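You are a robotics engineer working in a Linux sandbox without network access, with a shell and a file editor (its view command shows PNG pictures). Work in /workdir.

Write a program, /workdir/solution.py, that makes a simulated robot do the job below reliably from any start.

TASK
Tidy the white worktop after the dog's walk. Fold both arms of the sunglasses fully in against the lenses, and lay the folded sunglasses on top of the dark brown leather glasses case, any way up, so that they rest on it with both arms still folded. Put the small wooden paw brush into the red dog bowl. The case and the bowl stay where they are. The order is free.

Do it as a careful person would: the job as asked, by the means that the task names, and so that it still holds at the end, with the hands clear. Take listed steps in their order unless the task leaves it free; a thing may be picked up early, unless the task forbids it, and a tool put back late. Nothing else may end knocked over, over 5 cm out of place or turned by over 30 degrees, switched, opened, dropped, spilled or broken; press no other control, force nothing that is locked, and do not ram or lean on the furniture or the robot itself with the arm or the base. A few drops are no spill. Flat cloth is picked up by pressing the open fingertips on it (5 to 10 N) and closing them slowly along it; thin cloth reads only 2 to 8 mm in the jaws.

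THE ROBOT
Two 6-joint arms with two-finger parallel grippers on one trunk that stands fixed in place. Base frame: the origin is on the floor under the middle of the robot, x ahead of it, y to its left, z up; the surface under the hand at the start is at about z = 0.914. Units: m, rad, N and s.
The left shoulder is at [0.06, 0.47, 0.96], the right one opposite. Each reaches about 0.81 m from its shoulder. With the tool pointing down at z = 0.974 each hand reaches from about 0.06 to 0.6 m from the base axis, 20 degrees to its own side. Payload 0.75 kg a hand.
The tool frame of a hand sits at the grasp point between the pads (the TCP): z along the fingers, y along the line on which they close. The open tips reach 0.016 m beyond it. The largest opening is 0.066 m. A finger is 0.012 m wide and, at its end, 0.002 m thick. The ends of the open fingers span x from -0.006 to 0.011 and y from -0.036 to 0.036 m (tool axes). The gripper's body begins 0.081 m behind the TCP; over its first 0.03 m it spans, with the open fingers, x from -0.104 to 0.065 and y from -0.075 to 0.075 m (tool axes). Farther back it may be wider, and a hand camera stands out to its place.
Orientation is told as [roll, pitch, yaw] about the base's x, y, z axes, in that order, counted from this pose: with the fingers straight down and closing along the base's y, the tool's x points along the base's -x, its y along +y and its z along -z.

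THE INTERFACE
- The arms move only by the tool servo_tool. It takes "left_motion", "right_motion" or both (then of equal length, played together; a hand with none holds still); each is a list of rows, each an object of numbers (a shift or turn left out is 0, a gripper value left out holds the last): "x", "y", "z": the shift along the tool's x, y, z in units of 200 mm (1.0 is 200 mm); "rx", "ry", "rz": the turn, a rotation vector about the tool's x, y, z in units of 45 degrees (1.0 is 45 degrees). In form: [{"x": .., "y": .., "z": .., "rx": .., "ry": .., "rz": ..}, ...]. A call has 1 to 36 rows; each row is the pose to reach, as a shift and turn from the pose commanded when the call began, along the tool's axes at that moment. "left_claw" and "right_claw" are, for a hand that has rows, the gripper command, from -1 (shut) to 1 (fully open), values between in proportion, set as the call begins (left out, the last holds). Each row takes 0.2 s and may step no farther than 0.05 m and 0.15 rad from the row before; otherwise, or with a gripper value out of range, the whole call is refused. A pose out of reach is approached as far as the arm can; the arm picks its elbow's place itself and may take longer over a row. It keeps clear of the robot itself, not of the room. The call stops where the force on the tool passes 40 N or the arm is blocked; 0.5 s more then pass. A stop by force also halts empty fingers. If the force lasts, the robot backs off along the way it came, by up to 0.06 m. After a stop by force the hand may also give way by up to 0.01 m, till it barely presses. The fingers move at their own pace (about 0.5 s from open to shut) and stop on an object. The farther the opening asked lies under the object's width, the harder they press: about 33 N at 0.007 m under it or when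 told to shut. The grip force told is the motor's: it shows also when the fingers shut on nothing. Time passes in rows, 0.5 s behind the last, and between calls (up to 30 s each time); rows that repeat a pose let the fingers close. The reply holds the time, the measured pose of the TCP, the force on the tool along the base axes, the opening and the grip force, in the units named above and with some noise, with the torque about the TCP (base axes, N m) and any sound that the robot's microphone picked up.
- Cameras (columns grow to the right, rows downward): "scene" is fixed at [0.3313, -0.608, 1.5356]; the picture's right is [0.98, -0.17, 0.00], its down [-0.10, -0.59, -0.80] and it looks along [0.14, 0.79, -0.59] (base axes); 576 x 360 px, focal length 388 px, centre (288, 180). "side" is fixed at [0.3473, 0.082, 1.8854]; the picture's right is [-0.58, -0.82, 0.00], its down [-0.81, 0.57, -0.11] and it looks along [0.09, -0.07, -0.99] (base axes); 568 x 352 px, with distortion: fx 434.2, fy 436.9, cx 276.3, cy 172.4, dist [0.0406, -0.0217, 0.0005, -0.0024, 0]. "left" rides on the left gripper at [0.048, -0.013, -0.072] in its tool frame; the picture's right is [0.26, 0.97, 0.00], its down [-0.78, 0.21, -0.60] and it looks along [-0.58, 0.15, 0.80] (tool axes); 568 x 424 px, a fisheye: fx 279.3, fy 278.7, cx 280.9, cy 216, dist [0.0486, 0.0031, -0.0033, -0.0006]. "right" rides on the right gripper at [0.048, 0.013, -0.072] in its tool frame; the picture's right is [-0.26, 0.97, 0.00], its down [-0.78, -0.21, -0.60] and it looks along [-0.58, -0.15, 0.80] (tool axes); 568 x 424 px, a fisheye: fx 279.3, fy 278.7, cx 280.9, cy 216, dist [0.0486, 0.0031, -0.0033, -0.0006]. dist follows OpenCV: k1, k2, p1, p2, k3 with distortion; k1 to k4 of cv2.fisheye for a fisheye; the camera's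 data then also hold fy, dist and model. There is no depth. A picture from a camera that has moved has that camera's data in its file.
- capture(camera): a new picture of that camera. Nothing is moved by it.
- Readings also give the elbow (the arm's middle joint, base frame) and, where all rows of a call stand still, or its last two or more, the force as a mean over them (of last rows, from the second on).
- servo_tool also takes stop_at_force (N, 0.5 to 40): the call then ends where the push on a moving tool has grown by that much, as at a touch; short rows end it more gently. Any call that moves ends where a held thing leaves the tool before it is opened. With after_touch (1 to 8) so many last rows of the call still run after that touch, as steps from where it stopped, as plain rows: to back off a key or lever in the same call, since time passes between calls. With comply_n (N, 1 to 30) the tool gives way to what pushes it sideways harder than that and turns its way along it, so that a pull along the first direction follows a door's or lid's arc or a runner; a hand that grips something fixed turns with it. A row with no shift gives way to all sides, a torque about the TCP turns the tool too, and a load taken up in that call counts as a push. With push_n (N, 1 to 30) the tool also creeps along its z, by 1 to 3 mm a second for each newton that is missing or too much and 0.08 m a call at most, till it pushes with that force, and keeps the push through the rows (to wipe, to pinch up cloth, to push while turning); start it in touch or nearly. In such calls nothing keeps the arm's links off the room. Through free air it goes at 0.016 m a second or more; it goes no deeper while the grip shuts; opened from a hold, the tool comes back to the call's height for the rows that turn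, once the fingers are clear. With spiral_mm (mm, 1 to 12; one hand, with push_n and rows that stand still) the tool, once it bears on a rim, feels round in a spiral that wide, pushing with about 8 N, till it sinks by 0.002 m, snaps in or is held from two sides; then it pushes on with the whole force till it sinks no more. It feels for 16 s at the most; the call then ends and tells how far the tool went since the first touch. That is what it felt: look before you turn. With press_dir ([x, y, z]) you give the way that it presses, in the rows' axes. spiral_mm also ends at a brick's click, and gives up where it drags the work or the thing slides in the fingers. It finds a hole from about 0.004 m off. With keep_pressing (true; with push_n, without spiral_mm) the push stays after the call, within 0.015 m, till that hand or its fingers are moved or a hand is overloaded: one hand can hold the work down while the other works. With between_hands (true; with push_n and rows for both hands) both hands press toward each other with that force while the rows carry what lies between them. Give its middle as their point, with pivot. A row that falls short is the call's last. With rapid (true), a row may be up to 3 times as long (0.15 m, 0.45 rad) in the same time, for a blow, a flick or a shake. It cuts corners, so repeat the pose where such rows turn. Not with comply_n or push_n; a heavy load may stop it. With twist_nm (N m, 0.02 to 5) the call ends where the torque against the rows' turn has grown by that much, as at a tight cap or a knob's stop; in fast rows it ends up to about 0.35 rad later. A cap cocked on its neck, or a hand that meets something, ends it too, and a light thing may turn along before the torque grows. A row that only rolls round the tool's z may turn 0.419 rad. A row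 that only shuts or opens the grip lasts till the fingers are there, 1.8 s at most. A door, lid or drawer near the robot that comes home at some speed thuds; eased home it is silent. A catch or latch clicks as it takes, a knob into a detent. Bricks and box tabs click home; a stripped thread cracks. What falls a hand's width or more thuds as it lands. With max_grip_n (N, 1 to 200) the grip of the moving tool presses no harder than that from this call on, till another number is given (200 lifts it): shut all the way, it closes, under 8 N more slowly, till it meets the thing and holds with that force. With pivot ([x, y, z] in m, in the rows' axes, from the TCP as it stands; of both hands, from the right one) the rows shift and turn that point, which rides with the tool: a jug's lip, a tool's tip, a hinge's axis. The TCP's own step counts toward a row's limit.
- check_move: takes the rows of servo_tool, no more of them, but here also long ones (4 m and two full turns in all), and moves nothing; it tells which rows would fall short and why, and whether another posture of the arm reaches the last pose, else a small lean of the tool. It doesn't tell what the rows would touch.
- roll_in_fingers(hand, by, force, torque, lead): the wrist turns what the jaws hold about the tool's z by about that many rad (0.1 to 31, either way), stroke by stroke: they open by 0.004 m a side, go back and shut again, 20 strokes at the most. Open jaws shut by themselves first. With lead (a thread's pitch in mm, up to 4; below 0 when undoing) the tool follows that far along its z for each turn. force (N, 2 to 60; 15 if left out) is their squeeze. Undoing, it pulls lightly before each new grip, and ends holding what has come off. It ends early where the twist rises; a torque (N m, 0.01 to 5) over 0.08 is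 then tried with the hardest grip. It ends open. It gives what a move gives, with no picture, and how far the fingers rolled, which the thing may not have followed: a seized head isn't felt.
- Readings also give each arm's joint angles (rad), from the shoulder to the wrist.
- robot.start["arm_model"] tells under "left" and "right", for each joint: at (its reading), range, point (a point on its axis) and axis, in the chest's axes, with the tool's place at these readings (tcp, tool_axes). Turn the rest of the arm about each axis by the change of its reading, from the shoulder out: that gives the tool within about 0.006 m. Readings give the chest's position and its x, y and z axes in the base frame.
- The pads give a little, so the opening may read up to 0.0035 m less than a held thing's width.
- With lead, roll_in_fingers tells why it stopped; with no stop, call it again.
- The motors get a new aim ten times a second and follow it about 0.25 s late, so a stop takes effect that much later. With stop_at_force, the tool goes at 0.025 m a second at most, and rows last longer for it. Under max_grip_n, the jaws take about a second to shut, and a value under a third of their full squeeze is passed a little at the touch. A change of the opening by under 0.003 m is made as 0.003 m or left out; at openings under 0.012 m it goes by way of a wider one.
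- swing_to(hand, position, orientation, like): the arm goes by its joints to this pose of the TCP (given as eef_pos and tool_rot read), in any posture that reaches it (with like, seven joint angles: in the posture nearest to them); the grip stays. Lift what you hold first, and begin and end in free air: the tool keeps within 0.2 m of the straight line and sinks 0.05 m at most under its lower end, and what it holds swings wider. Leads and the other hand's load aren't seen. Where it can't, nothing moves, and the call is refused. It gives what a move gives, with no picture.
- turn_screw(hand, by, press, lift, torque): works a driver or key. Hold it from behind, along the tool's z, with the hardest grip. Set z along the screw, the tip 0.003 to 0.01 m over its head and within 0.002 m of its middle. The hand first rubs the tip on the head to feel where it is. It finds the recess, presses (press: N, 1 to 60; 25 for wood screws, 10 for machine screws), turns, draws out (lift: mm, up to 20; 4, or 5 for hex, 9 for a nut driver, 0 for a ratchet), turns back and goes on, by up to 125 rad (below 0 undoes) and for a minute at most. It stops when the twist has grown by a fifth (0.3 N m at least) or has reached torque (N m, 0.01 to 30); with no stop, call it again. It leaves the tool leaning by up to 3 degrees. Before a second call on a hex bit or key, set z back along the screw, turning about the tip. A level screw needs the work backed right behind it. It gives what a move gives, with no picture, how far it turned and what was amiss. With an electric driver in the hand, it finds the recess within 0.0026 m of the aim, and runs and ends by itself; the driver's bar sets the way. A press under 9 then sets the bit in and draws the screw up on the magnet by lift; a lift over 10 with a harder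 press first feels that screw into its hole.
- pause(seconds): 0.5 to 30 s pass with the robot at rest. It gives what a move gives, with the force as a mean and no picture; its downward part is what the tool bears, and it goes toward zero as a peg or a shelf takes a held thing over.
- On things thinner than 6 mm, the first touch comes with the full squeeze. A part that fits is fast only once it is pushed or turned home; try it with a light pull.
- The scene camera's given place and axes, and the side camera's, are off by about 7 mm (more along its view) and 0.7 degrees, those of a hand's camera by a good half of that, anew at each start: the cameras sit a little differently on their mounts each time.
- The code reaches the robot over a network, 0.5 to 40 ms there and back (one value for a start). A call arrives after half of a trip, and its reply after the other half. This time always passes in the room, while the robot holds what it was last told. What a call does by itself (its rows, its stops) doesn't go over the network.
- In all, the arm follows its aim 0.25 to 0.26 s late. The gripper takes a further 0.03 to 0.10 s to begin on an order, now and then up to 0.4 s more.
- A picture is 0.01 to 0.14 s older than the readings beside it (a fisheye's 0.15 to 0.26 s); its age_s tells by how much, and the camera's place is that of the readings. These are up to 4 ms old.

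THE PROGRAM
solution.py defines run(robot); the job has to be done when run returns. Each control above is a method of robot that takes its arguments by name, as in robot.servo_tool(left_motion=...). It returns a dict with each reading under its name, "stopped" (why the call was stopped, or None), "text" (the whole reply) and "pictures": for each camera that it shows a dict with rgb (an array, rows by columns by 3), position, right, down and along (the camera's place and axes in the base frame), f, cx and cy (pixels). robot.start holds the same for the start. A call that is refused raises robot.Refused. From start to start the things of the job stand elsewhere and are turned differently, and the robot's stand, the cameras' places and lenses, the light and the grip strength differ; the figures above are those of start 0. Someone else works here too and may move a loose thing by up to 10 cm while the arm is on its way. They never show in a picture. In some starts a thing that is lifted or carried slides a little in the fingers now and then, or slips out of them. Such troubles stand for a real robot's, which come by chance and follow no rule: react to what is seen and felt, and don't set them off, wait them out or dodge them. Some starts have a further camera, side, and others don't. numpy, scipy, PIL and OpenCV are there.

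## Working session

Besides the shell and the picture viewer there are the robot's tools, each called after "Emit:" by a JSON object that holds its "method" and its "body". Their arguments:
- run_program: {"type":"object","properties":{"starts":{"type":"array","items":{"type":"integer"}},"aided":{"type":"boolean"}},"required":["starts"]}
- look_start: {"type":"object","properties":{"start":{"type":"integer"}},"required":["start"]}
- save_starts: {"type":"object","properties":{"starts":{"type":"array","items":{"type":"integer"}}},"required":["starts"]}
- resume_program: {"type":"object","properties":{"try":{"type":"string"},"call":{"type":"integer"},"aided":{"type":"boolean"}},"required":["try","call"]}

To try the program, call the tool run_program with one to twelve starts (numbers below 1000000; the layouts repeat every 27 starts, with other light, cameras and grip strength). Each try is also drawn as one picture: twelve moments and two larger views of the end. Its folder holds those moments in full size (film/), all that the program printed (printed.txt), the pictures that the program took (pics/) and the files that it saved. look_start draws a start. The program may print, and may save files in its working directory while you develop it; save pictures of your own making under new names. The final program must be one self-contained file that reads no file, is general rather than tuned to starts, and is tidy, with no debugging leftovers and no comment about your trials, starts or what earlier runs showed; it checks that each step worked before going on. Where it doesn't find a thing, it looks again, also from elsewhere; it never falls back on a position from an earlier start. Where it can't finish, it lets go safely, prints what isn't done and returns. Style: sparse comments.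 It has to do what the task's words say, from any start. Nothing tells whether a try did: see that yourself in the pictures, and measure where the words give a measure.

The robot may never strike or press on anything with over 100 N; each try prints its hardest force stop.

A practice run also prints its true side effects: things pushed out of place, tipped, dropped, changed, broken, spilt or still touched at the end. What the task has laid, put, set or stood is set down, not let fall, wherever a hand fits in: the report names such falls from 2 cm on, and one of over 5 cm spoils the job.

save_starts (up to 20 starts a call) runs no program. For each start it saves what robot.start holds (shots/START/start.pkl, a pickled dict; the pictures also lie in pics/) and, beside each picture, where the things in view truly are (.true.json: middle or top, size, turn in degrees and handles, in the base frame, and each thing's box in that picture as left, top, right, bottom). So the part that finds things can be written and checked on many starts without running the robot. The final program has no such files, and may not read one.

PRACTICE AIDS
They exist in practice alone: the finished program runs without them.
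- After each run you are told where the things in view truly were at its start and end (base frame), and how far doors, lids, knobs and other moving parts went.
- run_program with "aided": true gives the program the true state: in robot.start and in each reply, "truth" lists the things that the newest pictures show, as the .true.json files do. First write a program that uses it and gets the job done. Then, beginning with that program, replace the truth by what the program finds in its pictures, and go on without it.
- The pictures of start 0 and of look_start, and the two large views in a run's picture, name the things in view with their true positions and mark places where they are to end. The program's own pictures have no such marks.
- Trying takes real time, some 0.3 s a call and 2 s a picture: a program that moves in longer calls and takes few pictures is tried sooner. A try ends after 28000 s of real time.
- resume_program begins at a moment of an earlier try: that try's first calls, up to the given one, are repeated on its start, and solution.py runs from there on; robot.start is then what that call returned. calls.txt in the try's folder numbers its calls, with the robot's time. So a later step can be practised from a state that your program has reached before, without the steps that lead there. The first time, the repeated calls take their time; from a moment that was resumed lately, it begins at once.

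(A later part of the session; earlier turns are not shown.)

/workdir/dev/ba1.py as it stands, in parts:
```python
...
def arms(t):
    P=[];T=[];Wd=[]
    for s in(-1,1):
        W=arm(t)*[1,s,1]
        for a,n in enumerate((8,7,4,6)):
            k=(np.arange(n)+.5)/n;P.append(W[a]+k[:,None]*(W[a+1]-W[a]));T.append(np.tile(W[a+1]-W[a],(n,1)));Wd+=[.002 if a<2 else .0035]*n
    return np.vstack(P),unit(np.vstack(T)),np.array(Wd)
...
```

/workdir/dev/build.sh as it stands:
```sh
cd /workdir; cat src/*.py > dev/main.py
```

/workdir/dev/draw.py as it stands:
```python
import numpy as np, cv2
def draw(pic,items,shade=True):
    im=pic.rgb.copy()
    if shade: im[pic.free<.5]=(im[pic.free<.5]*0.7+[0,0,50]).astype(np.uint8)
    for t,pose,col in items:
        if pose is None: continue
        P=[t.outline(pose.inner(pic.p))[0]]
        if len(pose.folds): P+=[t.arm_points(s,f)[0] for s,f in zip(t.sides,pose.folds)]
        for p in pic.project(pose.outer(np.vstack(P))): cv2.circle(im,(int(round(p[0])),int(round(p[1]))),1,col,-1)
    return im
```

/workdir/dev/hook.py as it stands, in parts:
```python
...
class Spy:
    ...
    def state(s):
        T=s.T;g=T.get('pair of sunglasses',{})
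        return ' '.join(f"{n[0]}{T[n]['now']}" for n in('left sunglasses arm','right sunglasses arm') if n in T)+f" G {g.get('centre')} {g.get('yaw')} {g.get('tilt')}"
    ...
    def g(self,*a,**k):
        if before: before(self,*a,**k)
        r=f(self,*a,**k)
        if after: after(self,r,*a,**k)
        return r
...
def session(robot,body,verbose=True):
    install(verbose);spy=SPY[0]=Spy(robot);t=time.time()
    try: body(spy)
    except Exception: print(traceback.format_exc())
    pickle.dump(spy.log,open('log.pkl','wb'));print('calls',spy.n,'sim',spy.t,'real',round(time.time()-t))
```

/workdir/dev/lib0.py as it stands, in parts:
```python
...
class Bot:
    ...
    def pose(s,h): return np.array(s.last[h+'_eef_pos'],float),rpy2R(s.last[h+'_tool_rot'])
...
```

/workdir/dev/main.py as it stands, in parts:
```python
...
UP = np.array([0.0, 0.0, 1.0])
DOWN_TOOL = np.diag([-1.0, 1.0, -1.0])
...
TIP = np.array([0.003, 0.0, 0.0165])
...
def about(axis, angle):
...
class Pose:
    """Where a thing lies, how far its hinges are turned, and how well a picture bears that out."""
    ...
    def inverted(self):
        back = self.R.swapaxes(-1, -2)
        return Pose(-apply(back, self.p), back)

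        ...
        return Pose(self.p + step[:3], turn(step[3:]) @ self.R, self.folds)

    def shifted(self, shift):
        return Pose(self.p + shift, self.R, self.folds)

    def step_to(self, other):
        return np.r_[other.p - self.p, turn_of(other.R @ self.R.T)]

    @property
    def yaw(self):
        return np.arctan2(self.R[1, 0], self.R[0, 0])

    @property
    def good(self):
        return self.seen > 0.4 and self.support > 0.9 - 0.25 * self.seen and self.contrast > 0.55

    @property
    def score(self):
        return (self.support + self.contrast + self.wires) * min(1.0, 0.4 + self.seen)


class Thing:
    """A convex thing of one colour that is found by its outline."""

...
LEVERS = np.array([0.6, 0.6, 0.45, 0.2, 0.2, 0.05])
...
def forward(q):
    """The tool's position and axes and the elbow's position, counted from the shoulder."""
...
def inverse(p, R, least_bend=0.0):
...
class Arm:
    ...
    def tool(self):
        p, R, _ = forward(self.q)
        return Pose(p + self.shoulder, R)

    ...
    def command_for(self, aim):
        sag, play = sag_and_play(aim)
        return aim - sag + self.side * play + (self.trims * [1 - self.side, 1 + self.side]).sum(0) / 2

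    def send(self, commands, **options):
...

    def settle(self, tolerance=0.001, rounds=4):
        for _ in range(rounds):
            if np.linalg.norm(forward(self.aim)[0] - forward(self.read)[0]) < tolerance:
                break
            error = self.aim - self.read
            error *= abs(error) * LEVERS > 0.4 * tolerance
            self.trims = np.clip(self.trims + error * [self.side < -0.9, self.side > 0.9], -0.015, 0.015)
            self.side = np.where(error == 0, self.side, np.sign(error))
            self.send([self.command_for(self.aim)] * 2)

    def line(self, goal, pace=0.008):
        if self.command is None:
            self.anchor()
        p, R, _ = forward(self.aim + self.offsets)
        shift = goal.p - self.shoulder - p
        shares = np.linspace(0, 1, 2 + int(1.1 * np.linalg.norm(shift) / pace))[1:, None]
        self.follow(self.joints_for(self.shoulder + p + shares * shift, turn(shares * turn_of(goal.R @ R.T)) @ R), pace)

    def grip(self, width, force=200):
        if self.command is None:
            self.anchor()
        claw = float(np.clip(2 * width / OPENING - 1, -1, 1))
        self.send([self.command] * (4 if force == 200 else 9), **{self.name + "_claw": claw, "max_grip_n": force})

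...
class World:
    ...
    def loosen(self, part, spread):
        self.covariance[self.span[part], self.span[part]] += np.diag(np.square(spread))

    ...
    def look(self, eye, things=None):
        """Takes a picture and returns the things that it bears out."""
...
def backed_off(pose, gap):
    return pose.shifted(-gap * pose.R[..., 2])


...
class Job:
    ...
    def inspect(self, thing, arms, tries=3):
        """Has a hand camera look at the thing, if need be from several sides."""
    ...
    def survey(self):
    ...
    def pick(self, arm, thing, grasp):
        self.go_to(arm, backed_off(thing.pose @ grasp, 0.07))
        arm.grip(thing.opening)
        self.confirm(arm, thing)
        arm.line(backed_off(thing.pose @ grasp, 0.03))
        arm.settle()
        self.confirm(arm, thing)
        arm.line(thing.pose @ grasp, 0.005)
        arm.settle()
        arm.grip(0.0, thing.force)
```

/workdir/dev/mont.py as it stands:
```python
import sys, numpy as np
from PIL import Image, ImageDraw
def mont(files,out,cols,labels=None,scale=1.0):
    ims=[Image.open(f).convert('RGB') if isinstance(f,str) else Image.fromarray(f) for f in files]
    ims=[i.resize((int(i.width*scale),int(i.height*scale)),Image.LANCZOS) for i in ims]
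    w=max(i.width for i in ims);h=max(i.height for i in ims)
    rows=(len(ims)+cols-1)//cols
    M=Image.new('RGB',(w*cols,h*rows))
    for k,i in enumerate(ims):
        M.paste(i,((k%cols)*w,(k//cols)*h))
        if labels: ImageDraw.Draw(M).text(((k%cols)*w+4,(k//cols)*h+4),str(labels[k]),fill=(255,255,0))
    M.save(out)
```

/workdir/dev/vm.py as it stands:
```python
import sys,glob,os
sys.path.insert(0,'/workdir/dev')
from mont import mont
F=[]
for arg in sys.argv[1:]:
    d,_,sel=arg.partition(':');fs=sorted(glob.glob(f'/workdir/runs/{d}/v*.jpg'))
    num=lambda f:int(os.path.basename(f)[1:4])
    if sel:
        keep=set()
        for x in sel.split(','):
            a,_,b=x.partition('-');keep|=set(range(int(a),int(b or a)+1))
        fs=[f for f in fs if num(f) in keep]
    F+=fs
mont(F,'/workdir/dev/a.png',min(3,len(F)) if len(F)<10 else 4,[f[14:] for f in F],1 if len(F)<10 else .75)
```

```bash
cd /workdir && cat runs/010_start10/printed.txt | tr -s ' '
```

```text
 e [-5.7 -3.8 -1.4 3.7 3.2 -4.7] side [ 1. -1. 1. -0.7 -1. 1. ] cmd-read [ -2.7 -15.5 -0.9 1.7 -3.2] [ 0.6 0.4 -1. ]
 e [-3.2 5.2 -3.5 2.9 -2.6 -1.3] side [-1. -1. 1. -1. -1. -1.] cmd-read [ -6.2 -32.3 -1.6 -0.1 -6.6] [-1.8 0.1 0.9]
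z 0.03
 e [ 1.4 -1.3 1. 2.3 -2.5 1. ] side [-1. 1. 1. -1. -1. -1.] cmd-read [-1.6 -2.6 3. -0.6 -6.5] [ 0.1 -1. -0.2]
 after pause [ 0.1 -1. -0.2]
 e [-2.5 4.6 -4.9 0.6 2.2 0.4] side [ 1. -1. 1. 1. -1. -1.] cmd-read [ 0.5 -33. -1.9 3.6 -4.3] [-1.2 0.5 0.3]
 e [-2.4 5.2 -6.3 0.6 3. 0.5] side [-1. 1. -1. 1. 1. -1.] cmd-read [ -4. 2.7 -19.3 3.6 7. ] [-1.4 0.4 0.1]
 e [-0.2 1.2 -0.1 0.6 0.9 2.7] side [-1. 1. -1. 1. 1. -1.] cmd-read [ -4.2 3.8 -19.5 3.6 7.9] [0.1 0. 0.4]
z 0.005
 e [ 3.6 -5.9 6.4 -4.9 -2.1 2.9] side [-1. 1. 1. 1. -1. -1.] cmd-read [-0.4 -3.4 4.5 -1.9 -6.4] [ 1.5 0. -0.4]
 after pause [ 1.5 0. -0.4]
 e [ 2. -1.6 -7.2 -2.6 7.5 0.7] side [ 1. -1. 1. -1. -1. -1.] cmd-read [ 2.5 -34.8 -2.7 -3.3 1.1] [-0.4 -0.4 -2.7]
 e [-2.9 -2.1 5.1 5. -4.5 0.8] side [ 1. -1. -1. -1. 1. -1.] cmd-read [ -0.4 -36.9 -14.1 1.7 2.5] [0.5 0.3 0.7]
 e [-3.7 1.5 2.9 4.9 -2.7 0.1] side [-1. -1. 1. 1. -1. -1.] cmd-read [ -4.1 -35.4 0.1 3. -1.6] [0.1 0.5 1.4]
 e [ 0.1 1.7 -2.2 -2. 1.1 0.6] side [-1. 1. 1. 1. -1. -1.] cmd-read [-3.9 -1.7 -2.1 1. -0.5] [-0.5 0.2 0. ]
z 0
 e [-0.1 6.8 -5.3 -0.8 3. 0.1] side [-1. 1. 1. 1. -1. -1.] cmd-read [-4.2 3.4 -5.2 2.2 1.4] [-1. -0.1 1. ]
 after pause [-1. -0.1 1. ]
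 e [ 0.2 -2.5 -2.9 -1.5 0.7 0.7] side [-1. 1. -1. 1. 1. -1.] cmd-read [ -3.8 0.8 -17. 1.5 3.2] [-0.7 0. -1.8]
 e [ 0.1 -3. 2.2 -0.6 -1.1 0.3] side [-1. -1. -1. -1. 1. -1.] cmd-read [ -3.9 -38.5 -14.7 1.1 1.4] [ 0.4 0.2 -0.5]
z -0.002
 e [ 3.9 1.3 2.8 -3.1 -0.1 3.7] side [-1. 0.8 1. -1. -1. -1. ] cmd-read [-0.2 -1. -2.3 -1.4 1.3] [ 1. -0.6 1.3]
 after pause [ 1. -0.6 1.3]
 e [ 3.3 -0.4 1.9 -2. -0.9 3.8] side [ 1. 1. 1. -1. -1. -1.] cmd-read [ 2.9 0.4 -0.4 -3.4 0.5] [ 0.6 -0.7 0.4]
 e [ 0. -3.9 2.7 5. -0.2 3.6] side [ 1. 1. 1. -1. -1. -1.] cmd-read [ 2.9 -3.1 2.3 1.6 1.2] [ 1. -0.7 -0.7]
 e [-2.3 1.1 -6.4 -1.5 0.4 1.1] side [ 1. -1. 1. 1. -1. -1.] cmd-read [ 0.5 -34.4 -4.1 -0. 1.9] [-2. 0.6 -1.4]
 e [-2.3 1.2 2.3 -0.4 -1.3 1.8] side [-1. 1. -1. -1. -1. -1.] cmd-read [ -2.5 -1.9 -14.7 1.2 0.2] [0.1 1. 1.1]
z -0.004
 e [-1.5 1.4 1.7 -1. -2.8 2.8] side [-1. 1. 1. -1. -1. -1.] cmd-read [-1.7 -1.7 -2.4 0.6 -1.3] [-0.3 0.7 1. ]
 after pause [-0.3 0.7 1. ]
 e [-1.1 1.5 0.1 -0.6 -3.5 2.1] side [-1. 1. 1. -1. -1. -1.] cmd-read [-2.8 -0.2 -2.2 1. -4.9] [-0.8 0.3 0.6]
 e [-0.1 -1.1 0. -1.5 -3.7 4.3] side [-1. 1. 1. -1. -1. -1.] cmd-read [-2.9 -1.3 -2.4 0.1 -8.6] [-0.8 0.1 -0.4]
 e [ 0.4 -0.2 -3.3 -0.5 8.8 2.5] side [-1. -1. 1. -1. -1. -1.] cmd-read [ -2.4 -34.6 -5.6 -0.4 0.2] [ 0.8 0.2 -1. ]
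 e [ 1.6 -0. -1. -0.6 -0.9 3.8] side [-1. -1. -1. -1. 1. -1.] cmd-read [ -1.2 -34.4 -18. -0.5 1.6] [-0.3 -0.6 -0.3]
z -0.002
 e [ 2.1 0.1 -1.5 -0.6 -0.5 4.3] side [-1. -1. -1. -1. 1. -1.] cmd-read [ -0.7 -34.3 -18.4 -0.5 2. ] [-0.3 -0.8 -0.4]
 after pause [-0.3 -0.8 -0.4]
 e [ 1.8 -0.3 0.7 0. -0.4 3.8] side [ 1. -1. -1. -1. 1. -1.] cmd-read [ 2.3 -34.6 -17.8 0.1 2.1] [ 0.3 -0.6 0.1]
z 0.02
 e [ 0.9 0.4 -1.9 0.6 3.4 2.8] side [ 1. -1. -1. -1. 1. -1.] cmd-read [ 1.5 -33.8 -20.4 0.7 5.9] [ 0.3 -0.4 -0.4]
 after pause [ 0.3 -0.4 -0.4]
z 0
 e [-1.6 3.2 0.3 4.1 2.6 -0.8] side [ 1. 1. 1. -1. -1. -1.] cmd-read [-1.1 1.9 -5.3 4.2 2.8] [0.6 0. 1.3]
 after pause [0.6 0. 1.3]
 e [-0.5 -4.9 0.9 1.1 0.6 1.2] side [-1. 1. 1. 1. 1. -1.] cmd-read [-1.2 -3. -4.8 1. 3.1] [ 0.4 0.1 -1.6]
 e [ 0.3 -1.7 0.2 1.4 -0.9 1.9] side [-1. -1. 1. 1. 1. -1.] cmd-read [ -0.9 -36.1 -4.6 1.3 1.6] [ 0. -0.4 -0.6]
 e [ 0.6 -1.9 0.7 1.4 -1.3 2.3] side [-1. -1. 1. 1. 1. -1.] cmd-read [ -0.5 -37.9 -4.1 1.3 1.2] [ 0.1 -0.5 -0.5]
 e [ 0.6 -1.9 0.7 1.4 -1.3 2.3] side [ 1. -1. 1. 1. 1. -1.] cmd-read [ -0.4 -39.8 -3.4 1.3 1.2] [ 0.1 -0.5 -0.5]
 e [-1.4 7.3 -6.8 -7.8 7.8 -0.6] side [-1. 1. -1. -1. -1. 1.] cmd-read [ -1.9 -0.1 -27.5 -4.4 7.3] [-1. 2. 2.]
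z 0.03
 e [-1.5 4.2 7.7 -0.5 -6.8 -7.5] side [-1. 1. 1. -1. -1. 1.] cmd-read [-2. -3.3 1.5 2.9 -7.2] [0.2 0.8 4.8]
 after pause [0.2 0.8 4.8]
 e [ 1. -1.6 4.6 -8.2 -2.1 6.8] side [-1. 1. 1. -1. -1. -1.] cmd-read [-1. -4.9 6.1 -4.7 -9.3] [0.5 0.7 0.5]
 e [ 0.6 0. -5.6 2.4 7.2 1.4] side [ 1. -1. 1. -1. -1. 1.] cmd-read [ -0.5 -48.3 0.5 -2.4 -2.1] [ 0.1 -0.5 -1.4]
 e [-0.5 6.3 -3.4 5. 5.3 -1.8] side [ 1. -1. -1. 1. 1. 1.] cmd-read [ -1. -42.1 -24. 4.2 4.6] [ 0. -0.3 2.9]
 e [-1.4 1.4 5.7 0.4 -3.2 -2.1] side [-1. 1. -1. 1. 1. 1.] cmd-read [ -2.4 -3.4 -18.3 4.6 1.4] [0.5 0.8 2.8]
z 0.005
 e [ 1. 2.8 -3.4 -1.2 -0.1 9.1] side [-1. 1. 1. -1. -1. 1.] cmd-read [-0. -2.1 -2.8 -3.6 -2.2] [-0.8 -0.6 0.2]
 after pause [-0.8 -0.6 0.2]
 e [ 0. -3.8 10.9 3.6 -4.1 -5. ] side [ 1. 1. -1. -1. -1. 1.] cmd-read [ -1. -5.9 -13. 1.2 -6.2] [ 2.1 -0.1 1.9]
 e [ 0.8 -4. 4.3 -7.7 1.6 0.6] side [ 1. -1. 1. 1. -1. 1.] cmd-read [ -0.2 -46.3 1.4 -3.5 -4.5] [ 1.1 0.9 -0.6]
 e [ 0.1 2.1 -3.5 -5.5 -0.3 -1.8] side [ 1. -1. 1. -1. 1. 1.] cmd-read [ -0. -44.2 -2.1 -4.3 4.3] [-1.1 0.4 -0.4]
 e [ 0.4 2.5 -4. 1.8 -4.2 -2.8] side [ 1. 1. -1. -1. 1. 1.] cmd-read [ 0.3 -3.4 -17. -2.5 0.5] [-1.5 -1. -0.6]
z 0
 e [ 0.3 2.6 0.1 4.6 2.5 -5.3] side [ 1. 1. 1. -1. -1. 1.] cmd-read [ 0.2 -3.4 -1.9 0.3 -2. ] [ 0.6 -0.6 1.9]
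 after pause [ 0.6 -0.6 1.9]
 e [ 0.8 0.5 -3.1 5.4 0.3 -7. ] side [1. 1. 1. 1. 1. 1.] cmd-read [ 0.7 -2.9 -5.2 1.9 5. ] [-0.4 -1.3 -0.8]
 e [-0.3 -3.2 -2.2 6.1 -4.5 -8.8] side [ 1. 1. -1. 1. 1. -1.] cmd-read [ 0.3 -6.1 -15.2 8. 0.2] [-1. -1. -3.]
 e [ 0.4 -1. -2.8 -6.5 2.3 3. ] side [ 1. -1. -1. 1. -1. -1.] cmd-read [ 1. -45.3 -17.9 1.5 0.3] [-0.5 0.6 -1.6]
 e [ 0. -1.1 -0.3 -5.7 1.8 2.4] side [ 1. -1. -1. -1. 1. -1.] cmd-read [ 0.7 -46.3 -18.3 -5.3 1.9] [-0. 0.8 -0.7]
z -0.002
 e [-1.3 -0.3 1.2 5. -2.1 -4.7] side [ 1. 0.8 1. -1. -1. 0.8] cmd-read [-0.6 -9.7 -4.1 5.4 -1.9] [0. 0. 0.2]
 after pause [0. 0. 0.2]
z -0.004
 e [-1.1 1.4 1.3 3.6 0.5 -1.6] side [ 1. 1. 1. -1. -1. 1.] cmd-read [-0.5 -4.6 -3.9 4. 0.8] [0.4 0.3 1.5]
 after pause [0.4 0.3 1.5]
 e [-2.2 2. -3.3 -2.4 4.1 -1.8] side [-1. 1. 1. 1. -1. 1.] cmd-read [-2.2 -2.6 -7.1 -0.9 4.3] [-0.5 1.6 0.2]
 e [ 1.1 0. -2.2 -4.3 4.3 5.5] side [-1. 1. -1. -1. 1. 1.] cmd-read [ -1.1 -2.6 -20.1 -0.3 4.5] [ 0.1 0.1 -0.5]
z -0.002
 e [-0.3 -2.4 0.7 -0. 2.9 3.7] side [-1. -0.9 -1. 0.4 1. -0.8] cmd-read [ -2.5 -44.9 -17.2 0.6 3. ] [ 0.6 0.4 -0.8]
 after pause [ 0.6 0.4 -0.7]
 e [ 1.3 5.3 -1.8 -5.4 4.1 8.1] side [-1. -1. 1. 0.4 1. -0.8] cmd-read [ -0.9 -40. -8.9 -4.7 6.8] [0.1 0.1 2.6]
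 e [ 1.9 2.5 -0.6 -3.3 -0.1 1.8] side [ 1. 1. -1. -1. 1. 1.] cmd-read [ 1.4 -0.1 -17.6 0.7 6.7] [-0.1 -0.7 1.1]
 e [ 0.8 -5.2 4.5 1.1 -8.1 -1.9] side [ 1. 1. -1. -1. 1. 1.] cmd-read [ 2.3 -5.4 -12.5 1.8 -1.3] [ 0. -0.9 -2. ]
 e [-0.4 -5.1 5.8 -7.7 -9.5 11.2] side [ 1. -1. 1. -1. -1. 1.] cmd-read [ 1.8 -45.1 -3.1 -7. -5.2] [-0.4 0.9 -1.8]
z 0.02
 e [-0.8 -7.4 -6.4 6. 9.5 -1. ] side [ 1. -1. -1. 1. 1. -1.] cmd-read [ 1.4 -47.2 -19. 5.1 8.2] [ 0.4 -0. -5.6]
 after pause [ 0.4 -0. -5.5]
 e [-0.4 -1.2 3.7 -5.7 -4.3 5.7] side [-1. -1. -1. 1. 1. -1.] cmd-read [ -1.3 -48.3 -15.1 -0.7 3.6] [-0.1 0.9 0.2]
 e [-0.2 6.1 -0.4 -2.5 3.2 2.4] side [-1. -1. 1. -1. -1. 1.] cmd-read [ -1.1 -42.1 -9.4 -1.9 7.5] [0.1 0.6 3.6]
 e [ 0.4 1.8 1.9 -2.5 -3.2 4.2] side [-1. 1. 1. -1. 1. 1.] cmd-read [-0.5 -3.4 -7.1 -4.3 0.4] [-0.2 -0. 1.4]
 e [ 0.9 0.4 0.1 -1.3 -2.3 4.3] side [-1. 1. 1. -1. -1. 1.] cmd-read [ 0. -3. -7. -5.7 5.2] [-0.3 -0.5 0. ]
z 0
 e [ 0.5 1.3 4.5 0.7 -7.2 6.5] side [-1. 1. 1. -1. -1. 1.] cmd-read [-0.4 -2.2 -2.6 -3.6 0.3] [-0. -0.6 1.8]
 after pause [-0. -0.6 1.8]
 e [-0.3 -2. 1.6 3.2 -2.4 0.6] side [ 1. 1. 1. -1. -1. 1.] cmd-read [ 1.1 -4.2 -1. -1.2 -2.1] [ 0.1 -0.3 -0.7]
 e [-0.9 -1.9 -2.1 -0.2 3.1 -2.8] side [ 1. -1. 1. 1. -1. 1.] cmd-read [ 0.6 -44.2 -3.1 -0.8 1. ] [-0.1 0.6 -1.6]
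 e [-0.8 -0.5 -3. -0.3 2.6 -2.5] side [-1. -1. -1. 1. 1. 1.] cmd-read [ -1.2 -44.7 -18. -1. 3. ] [-0.4 0.5 -1.2]
 e [-0.1 0.2 2.4 -1.6 -1.2 3.1] side [-1. -1. -1. 1. 1. 1.] cmd-read [ -1.3 -44.5 -15.6 -2.3 1.8] [0.3 0.3 0.9]
calls 85 sim 110.1 real 77
```

```bash
cd /workdir && python - <<'E'
p='/workdir/src/4_arm.py'; s=open(p).read()
a=s.index("    def settle(");b=s.index("    def line(")
s=s[:a]+'''    @property
    def lag(self):
        return forward(self.aim)[0] - forward(self.read)[0]

    def settle(self, rounds=4):
        for _ in range(rounds):
            if np.linalg.norm(self.lag) < 0.0013:
                break
            error = inverse(forward(self.aim)[0], forward(self.read)[1]) - self.read
            error *= abs(error) * LEVERS > 0.0005
            self.trims = np.clip(self.trims + 0.6 * error * [self.side < -0.9, self.side > 0.9], -0.015, 0.015)
            self.side = np.where(error == 0, self.side, np.sign(error))
            self.send([self.command_for(self.aim)] * 2)

'''+s[b:]
open(p,'w').write(s)
p='/workdir/src/6_job.py'; s=open(p).read()
s=s.replace('''        arm.line(thing.pose @ grasp, 0.005)
        arm.settle()
''','''        arm.line(backed_off(thing.pose @ grasp, 0.013), 0.005)
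        arm.settle()
        arm.line(thing.pose @ grasp, 0.004)
''').replace('''0.03))
        arm.settle()
''','''0.03))
''')
open(p,'w').write(s)
E
sh dev/build.sh
cat > solution.py <<'E'
import sys
sys.path.insert(0,'/workdir/dev')
from hook import *
from main import *
def body(r):
    j=Job(r);w=j.world;g=w.glasses;a=j.arms[0]
    j.survey();g.pose.folds[:]=np.radians([82,87])
    for v,u,lean,op,z in((-.0395,.0004,0,.066,-.0015),(0,-.004,0,.045,-.0015),(-.0395,.0004,.6,.066,-.0015),(0,-.004,.6,.045,-.0015),(.0395,.0004,.6,.066,-.0015)):
        j.inspect(g,[a]);print('VARIANT',v,lean,r.state())
        R=about(2,np.pi/2)@about(1,-lean)@DOWN_TOOL
        grasp=Pose(np.array([u,v+.003*np.sin(lean),z+.005*np.sin(lean)])-R@TIP,R);g.opening=op;g.force=200
        j.pick(a,g,grasp);w.look(a,[]);print(r.state(),lag(a),a.reply['right_contact_force'])
        held=a.tool.inverted()@g.pose;T=a.tool
        a.line(T.shifted(0.04*UP));a.settle();g.pose=a.tool@held;r.pause(seconds=3);w.look(a,[]);print(r.state(),a.width)
        if a.width<.002: a.grip(op)
        a.line(T.shifted(.002*UP),.004);g.pose=a.tool@held
        a.grip(op);a.line(backed_off(T,.04),.005);w.loosen(g,[.005,.005,.002,.03,.03,.1])
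    j.inspect(g,[a]);print(r.state())
def run(robot): session(robot,body,False)
E
```

```text
(no output)
```

Emit:
{"method": "resume_program", "body": {"try": "008_start8", "call": 27, "aided": true}}

```text
start 8: the program ran to its end; ended at 224 s after 97 calls; force stops 0; side effects: none; picture: runs/011_start8/film.png
truly, at the start (base frame, m): left sunglasses arm middle [0.412, -0.149, 0.997], turned to 0.0 degrees (shut 0.0, open 87.0); right sunglasses arm middle [0.42, -0.29, 0.997], turned to 0.0 degrees (shut 0.0, open 87.0); pair of sunglasses middle [0.413, -0.22, 0.917], turned -87.0 degrees; leather glasses case middle [0.299, -0.062, 0.93], turned -109.0 degrees; paw brush middle [0.495, -0.099, 0.931], turned -47.0 degrees; dog food bowl middle [0.486, 0.095, 0.941], turned -87.0 degrees; velvet hanger middle [0.657, 0.446, 1.25], turned -177.0 degrees; velvet hanger middle [0.649, 0.572, 1.25], turned -177.0 degrees; dotted dog lead middle [0.62, -0.15, 0.93], its own corners [[0.578, -0.074, 0.915], [0.627, -0.196, 0.915], [0.626, -0.195, 0.945], [0.579, -0.074, 0.945]], 19% lying open; lead loop clamp middle [0.629, -0.195, 0.931], turned 67.0 degrees; jar clasp middle [0.638, -0.011, 1.08], turned to 0.0 degrees (shut 0.0, open 75.0); snap hook middle [0.592, -0.035, 0.931], turned -119.0 degrees
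truly, at the end (base frame, m): left sunglasses arm middle [0.446, -0.218, 0.932], turned to 81.8 degrees (shut 0.0, open 87.0); right sunglasses arm middle [0.446, -0.218, 0.925], turned to 87.0 degrees (shut 0.0, open 87.0); pair of sunglasses middle [0.445, -0.218, 0.917], turned -89.0 degrees; leather glasses case middle [0.299, -0.062, 0.93], turned -109.0 degrees; paw brush middle [0.495, -0.099, 0.931], turned -47.0 degrees; dog food bowl middle [0.486, 0.095, 0.941], turned -87.0 degrees; lead loop clamp middle [0.629, -0.195, 0.931], turned 67.0 degrees; dotted dog lead middle [0.62, -0.15, 0.93], its own corners [[0.578, -0.074, 0.915], [0.627, -0.196, 0.915], [0.626, -0.195, 0.945], [0.579, -0.074, 0.945]], 19% lying open; snap hook middle [0.592, -0.035, 0.931], turned -119.0 degrees; left drawer middle [0.493, -0.087, 0.741], slid to 0.0 (shut 0.0, open 0.42); jar clasp middle [0.638, -0.011, 1.08], turned to 0.0 degrees (shut 0.0, open 75.0); dog biscuit middle [0.646, 0.021, 1.021], turned -36.0 degrees; dog biscuit middle [0.649, 0.017, 0.958], turned 69.0 degrees; dog biscuit middle [0.673, -0.004, 0.969], turned -25.0 degrees; dog biscuit middle [0.641, 0.033, 0.998], turned 85.0 degrees; dog biscuit middle [0.683, -0.007, 0.947], turned -32.0 degrees
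truly, parts that move: left sunglasses arm turns from 0 (shut) to 87 (open) degrees: 0 at the start, 0 to 81.8 on the way, 81.8 at the end; right sunglasses arm turns from 0 (shut) to 87 (open) degrees: 0 at the start, 0 to 87 on the way, 87 at the end; jar clasp turns from 0 (shut) to 75 (open) degrees: 0 at the start, 0 to 0 on the way, 0 at the end; left drawer slides from 0 (shut) to 420 (open) mm: 0 at the start, 0 to 0 on the way, 0 at the end
-87.0 89
  25 grip (0.045,) 0.0451 0.2
  26 look right | bowl | sungl [ 416 -214  916] y3 t2 f[82. 87.] [0. 0.] | paw b [500 -89 914] y133 t0 | missed []
  28 look right | sungl [ 416 -214  915] y3 t2 f[82. 87.] [0. 0.] | missed []
  31 grip (0.0, 200) 0.003 33.3
  32 look right |  | missed []
l77.1 r84.0 G [0.422, -0.221, 0.928] -88.0 114 [ 2.1 -0.2  1.9] [4.1, 2.3, 8.4]
  35 look right |  | missed []
l77.1 r83.9 G [0.422, -0.221, 0.968] -88.0 115 0.003
  37 grip (0.045,) 0.0449 0.1
  40 grip (0.066,) 0.0658 0.1
  41 look right | sungl [ 430 -213  917] y3 t1 f[82. 87.] [0.53 0.57] | missed []
VARIANT -0.0395 0.6 l81.8 r87.0 G [0.426, -0.221, 0.917] -87.0 89
  43 grip (0.066,) 0.0658 0.0
  44 look right | sungl [ 431 -211  916] y3 t0 f[82. 87.] [0. 0.] | missed []
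  46 look right | sungl [ 432 -210  915] y3 t0 f[82. 87.] [0. 0.] | missed []
  49 grip (0.0, 200) 0.0568 32.3
  50 look right |  | missed []
l81.8 r87.0 G [0.427, -0.219, 0.917] -88.0 89 [-0.  -0.5  3.5] [-1.0, -2.9, 8.4]
  53 look right |  | missed []
l81.8 r87.0 G [0.428, -0.219, 0.956] -88.0 89 0.0568
  55 grip (0.066,) 0.066 0.1
  58 look right | sungl [ 434 -211  916] y2 t1 f[82. 87.] [0.45 0.49] | missed []
VARIANT 0 0.6 l81.8 r87.0 G [0.429, -0.22, 0.917] -88.0 89
  60 grip (0.045,) 0.0451 0.2
  61 look right | sungl [ 434 -210  916] y2 t1 f[82. 87.] [0. 0.] | missed []
  63 look right | sungl [ 434 -209  916] y2 t0 f[82. 87.] [0. 0.] | missed []
  66 grip (0.0, 200) 0.009 33.1
  67 look right |  | missed []
l80.2 r85.8 G [0.436, -0.22, 0.922] -92.0 102 [1.1 0.2 4. ] [-2.2, -2.2, 10.1]
  71 look right |  | missed []
l78.6 r84.7 G [0.438, -0.222, 0.964] -88.0 118 0.0037
  73 grip (0.045,) 0.0451 0.1
  76 grip (0.066,) 0.066 0.1
  77 look right | sungl [ 446 -208  920] y0 t1 f[82. 87.] [0.62 0.53] | missed []
VARIANT 0.0395 0.6 l81.8 r87.0 G [0.442, -0.219, 0.917] -89.0 89
  79 grip (0.066,) 0.066 0.1
  80 look right | sungl [ 447 -208  915] y1 t1 f[82. 87.] [0. 0.] | paw b [500 -88 914] y133 t0 | missed []
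  82 look right | sungl [ 447 -208  914] y1 t1 f[82. 87.] [0. 0.] | missed []
  85 grip (0.0, 200) 0.0568 33.1
  86 look right |  | missed []
l81.8 r87.0 G [0.444, -0.217, 0.917] -89.0 89 [ 0.7 -0.7  3.7] [-4.6, -4.0, 7.9]
  89 look right |  | missed []
l81.8 r87.0 G [0.443, -0.217, 0.958] -89.0 89 0.0568
  91 grip (0.066,) 0.066 0.1
  94 look right | sungl [ 450 -208  916] y1 t1 f[82. 87.] [0.54 0.53] | missed []
l81.8 r87.0 G [0.445, -0.218, 0.917] -89.0 89
calls 94 sim 223.8 real 182
```

```bash
cd /workdir && grep -v "look" runs/011_start8/printed.txt; python dev/vm.py 011_start8:$(grep "look right |  |" runs/011_start8/printed.txt | awk '{printf "%s,",$1}')0
```

```text
VARIANT -0.0395 0 l81.8 r87.0 G [0.41, -0.222, 0.917] -88.0 89
  7 grip (0.066,) 0.066 0.0
  13 grip (0.0, 200) 0.0568 32.7
l81.8 r87.0 G [0.411, -0.221, 0.917] -87.0 89 [1.8 0.6 4.5] [4.5, 2.9, 10.7]
l81.8 r87.0 G [0.41, -0.221, 0.957] -87.0 89 0.0568
  20 grip (0.066,) 0.066 0.1
VARIANT 0 0 l81.8 r87.0 G [0.412, -0.222, 0.917] -87.0 89
  25 grip (0.045,) 0.0451 0.2
  31 grip (0.0, 200) 0.003 33.3
l77.1 r84.0 G [0.422, -0.221, 0.928] -88.0 114 [ 2.1 -0.2  1.9] [4.1, 2.3, 8.4]
l77.1 r83.9 G [0.422, -0.221, 0.968] -88.0 115 0.003
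  37 grip (0.045,) 0.0449 0.1
  40 grip (0.066,) 0.0658 0.1
VARIANT -0.0395 0.6 l81.8 r87.0 G [0.426, -0.221, 0.917] -87.0 89
  43 grip (0.066,) 0.0658 0.0
  49 grip (0.0, 200) 0.0568 32.3
l81.8 r87.0 G [0.427, -0.219, 0.917] -88.0 89 [-0.  -0.5  3.5] [-1.0, -2.9, 8.4]
l81.8 r87.0 G [0.428, -0.219, 0.956] -88.0 89 0.0568
  55 grip (0.066,) 0.066 0.1
VARIANT 0 0.6 l81.8 r87.0 G [0.429, -0.22, 0.917] -88.0 89
  60 grip (0.045,) 0.0451 0.2
  66 grip (0.0, 200) 0.009 33.1
l80.2 r85.8 G [0.436, -0.22, 0.922] -92.0 102 [1.1 0.2 4. ] [-2.2, -2.2, 10.1]
l78.6 r84.7 G [0.438, -0.222, 0.964] -88.0 118 0.0037
  73 grip (0.045,) 0.0451 0.1
  76 grip (0.066,) 0.066 0.1
VARIANT 0.0395 0.6 l81.8 r87.0 G [0.442, -0.219, 0.917] -89.0 89
  79 grip (0.066,) 0.066 0.1
  85 grip (0.0, 200) 0.0568 33.1
l81.8 r87.0 G [0.444, -0.217, 0.917] -89.0 89 [ 0.7 -0.7  3.7] [-4.6, -4.0, 7.9]
l81.8 r87.0 G [0.443, -0.217, 0.958] -89.0 89 0.0568
  91 grip (0.066,) 0.066 0.1
l81.8 r87.0 G [0.445, -0.218, 0.917] -89.0 89
calls 94 sim 223.8 real 182
```

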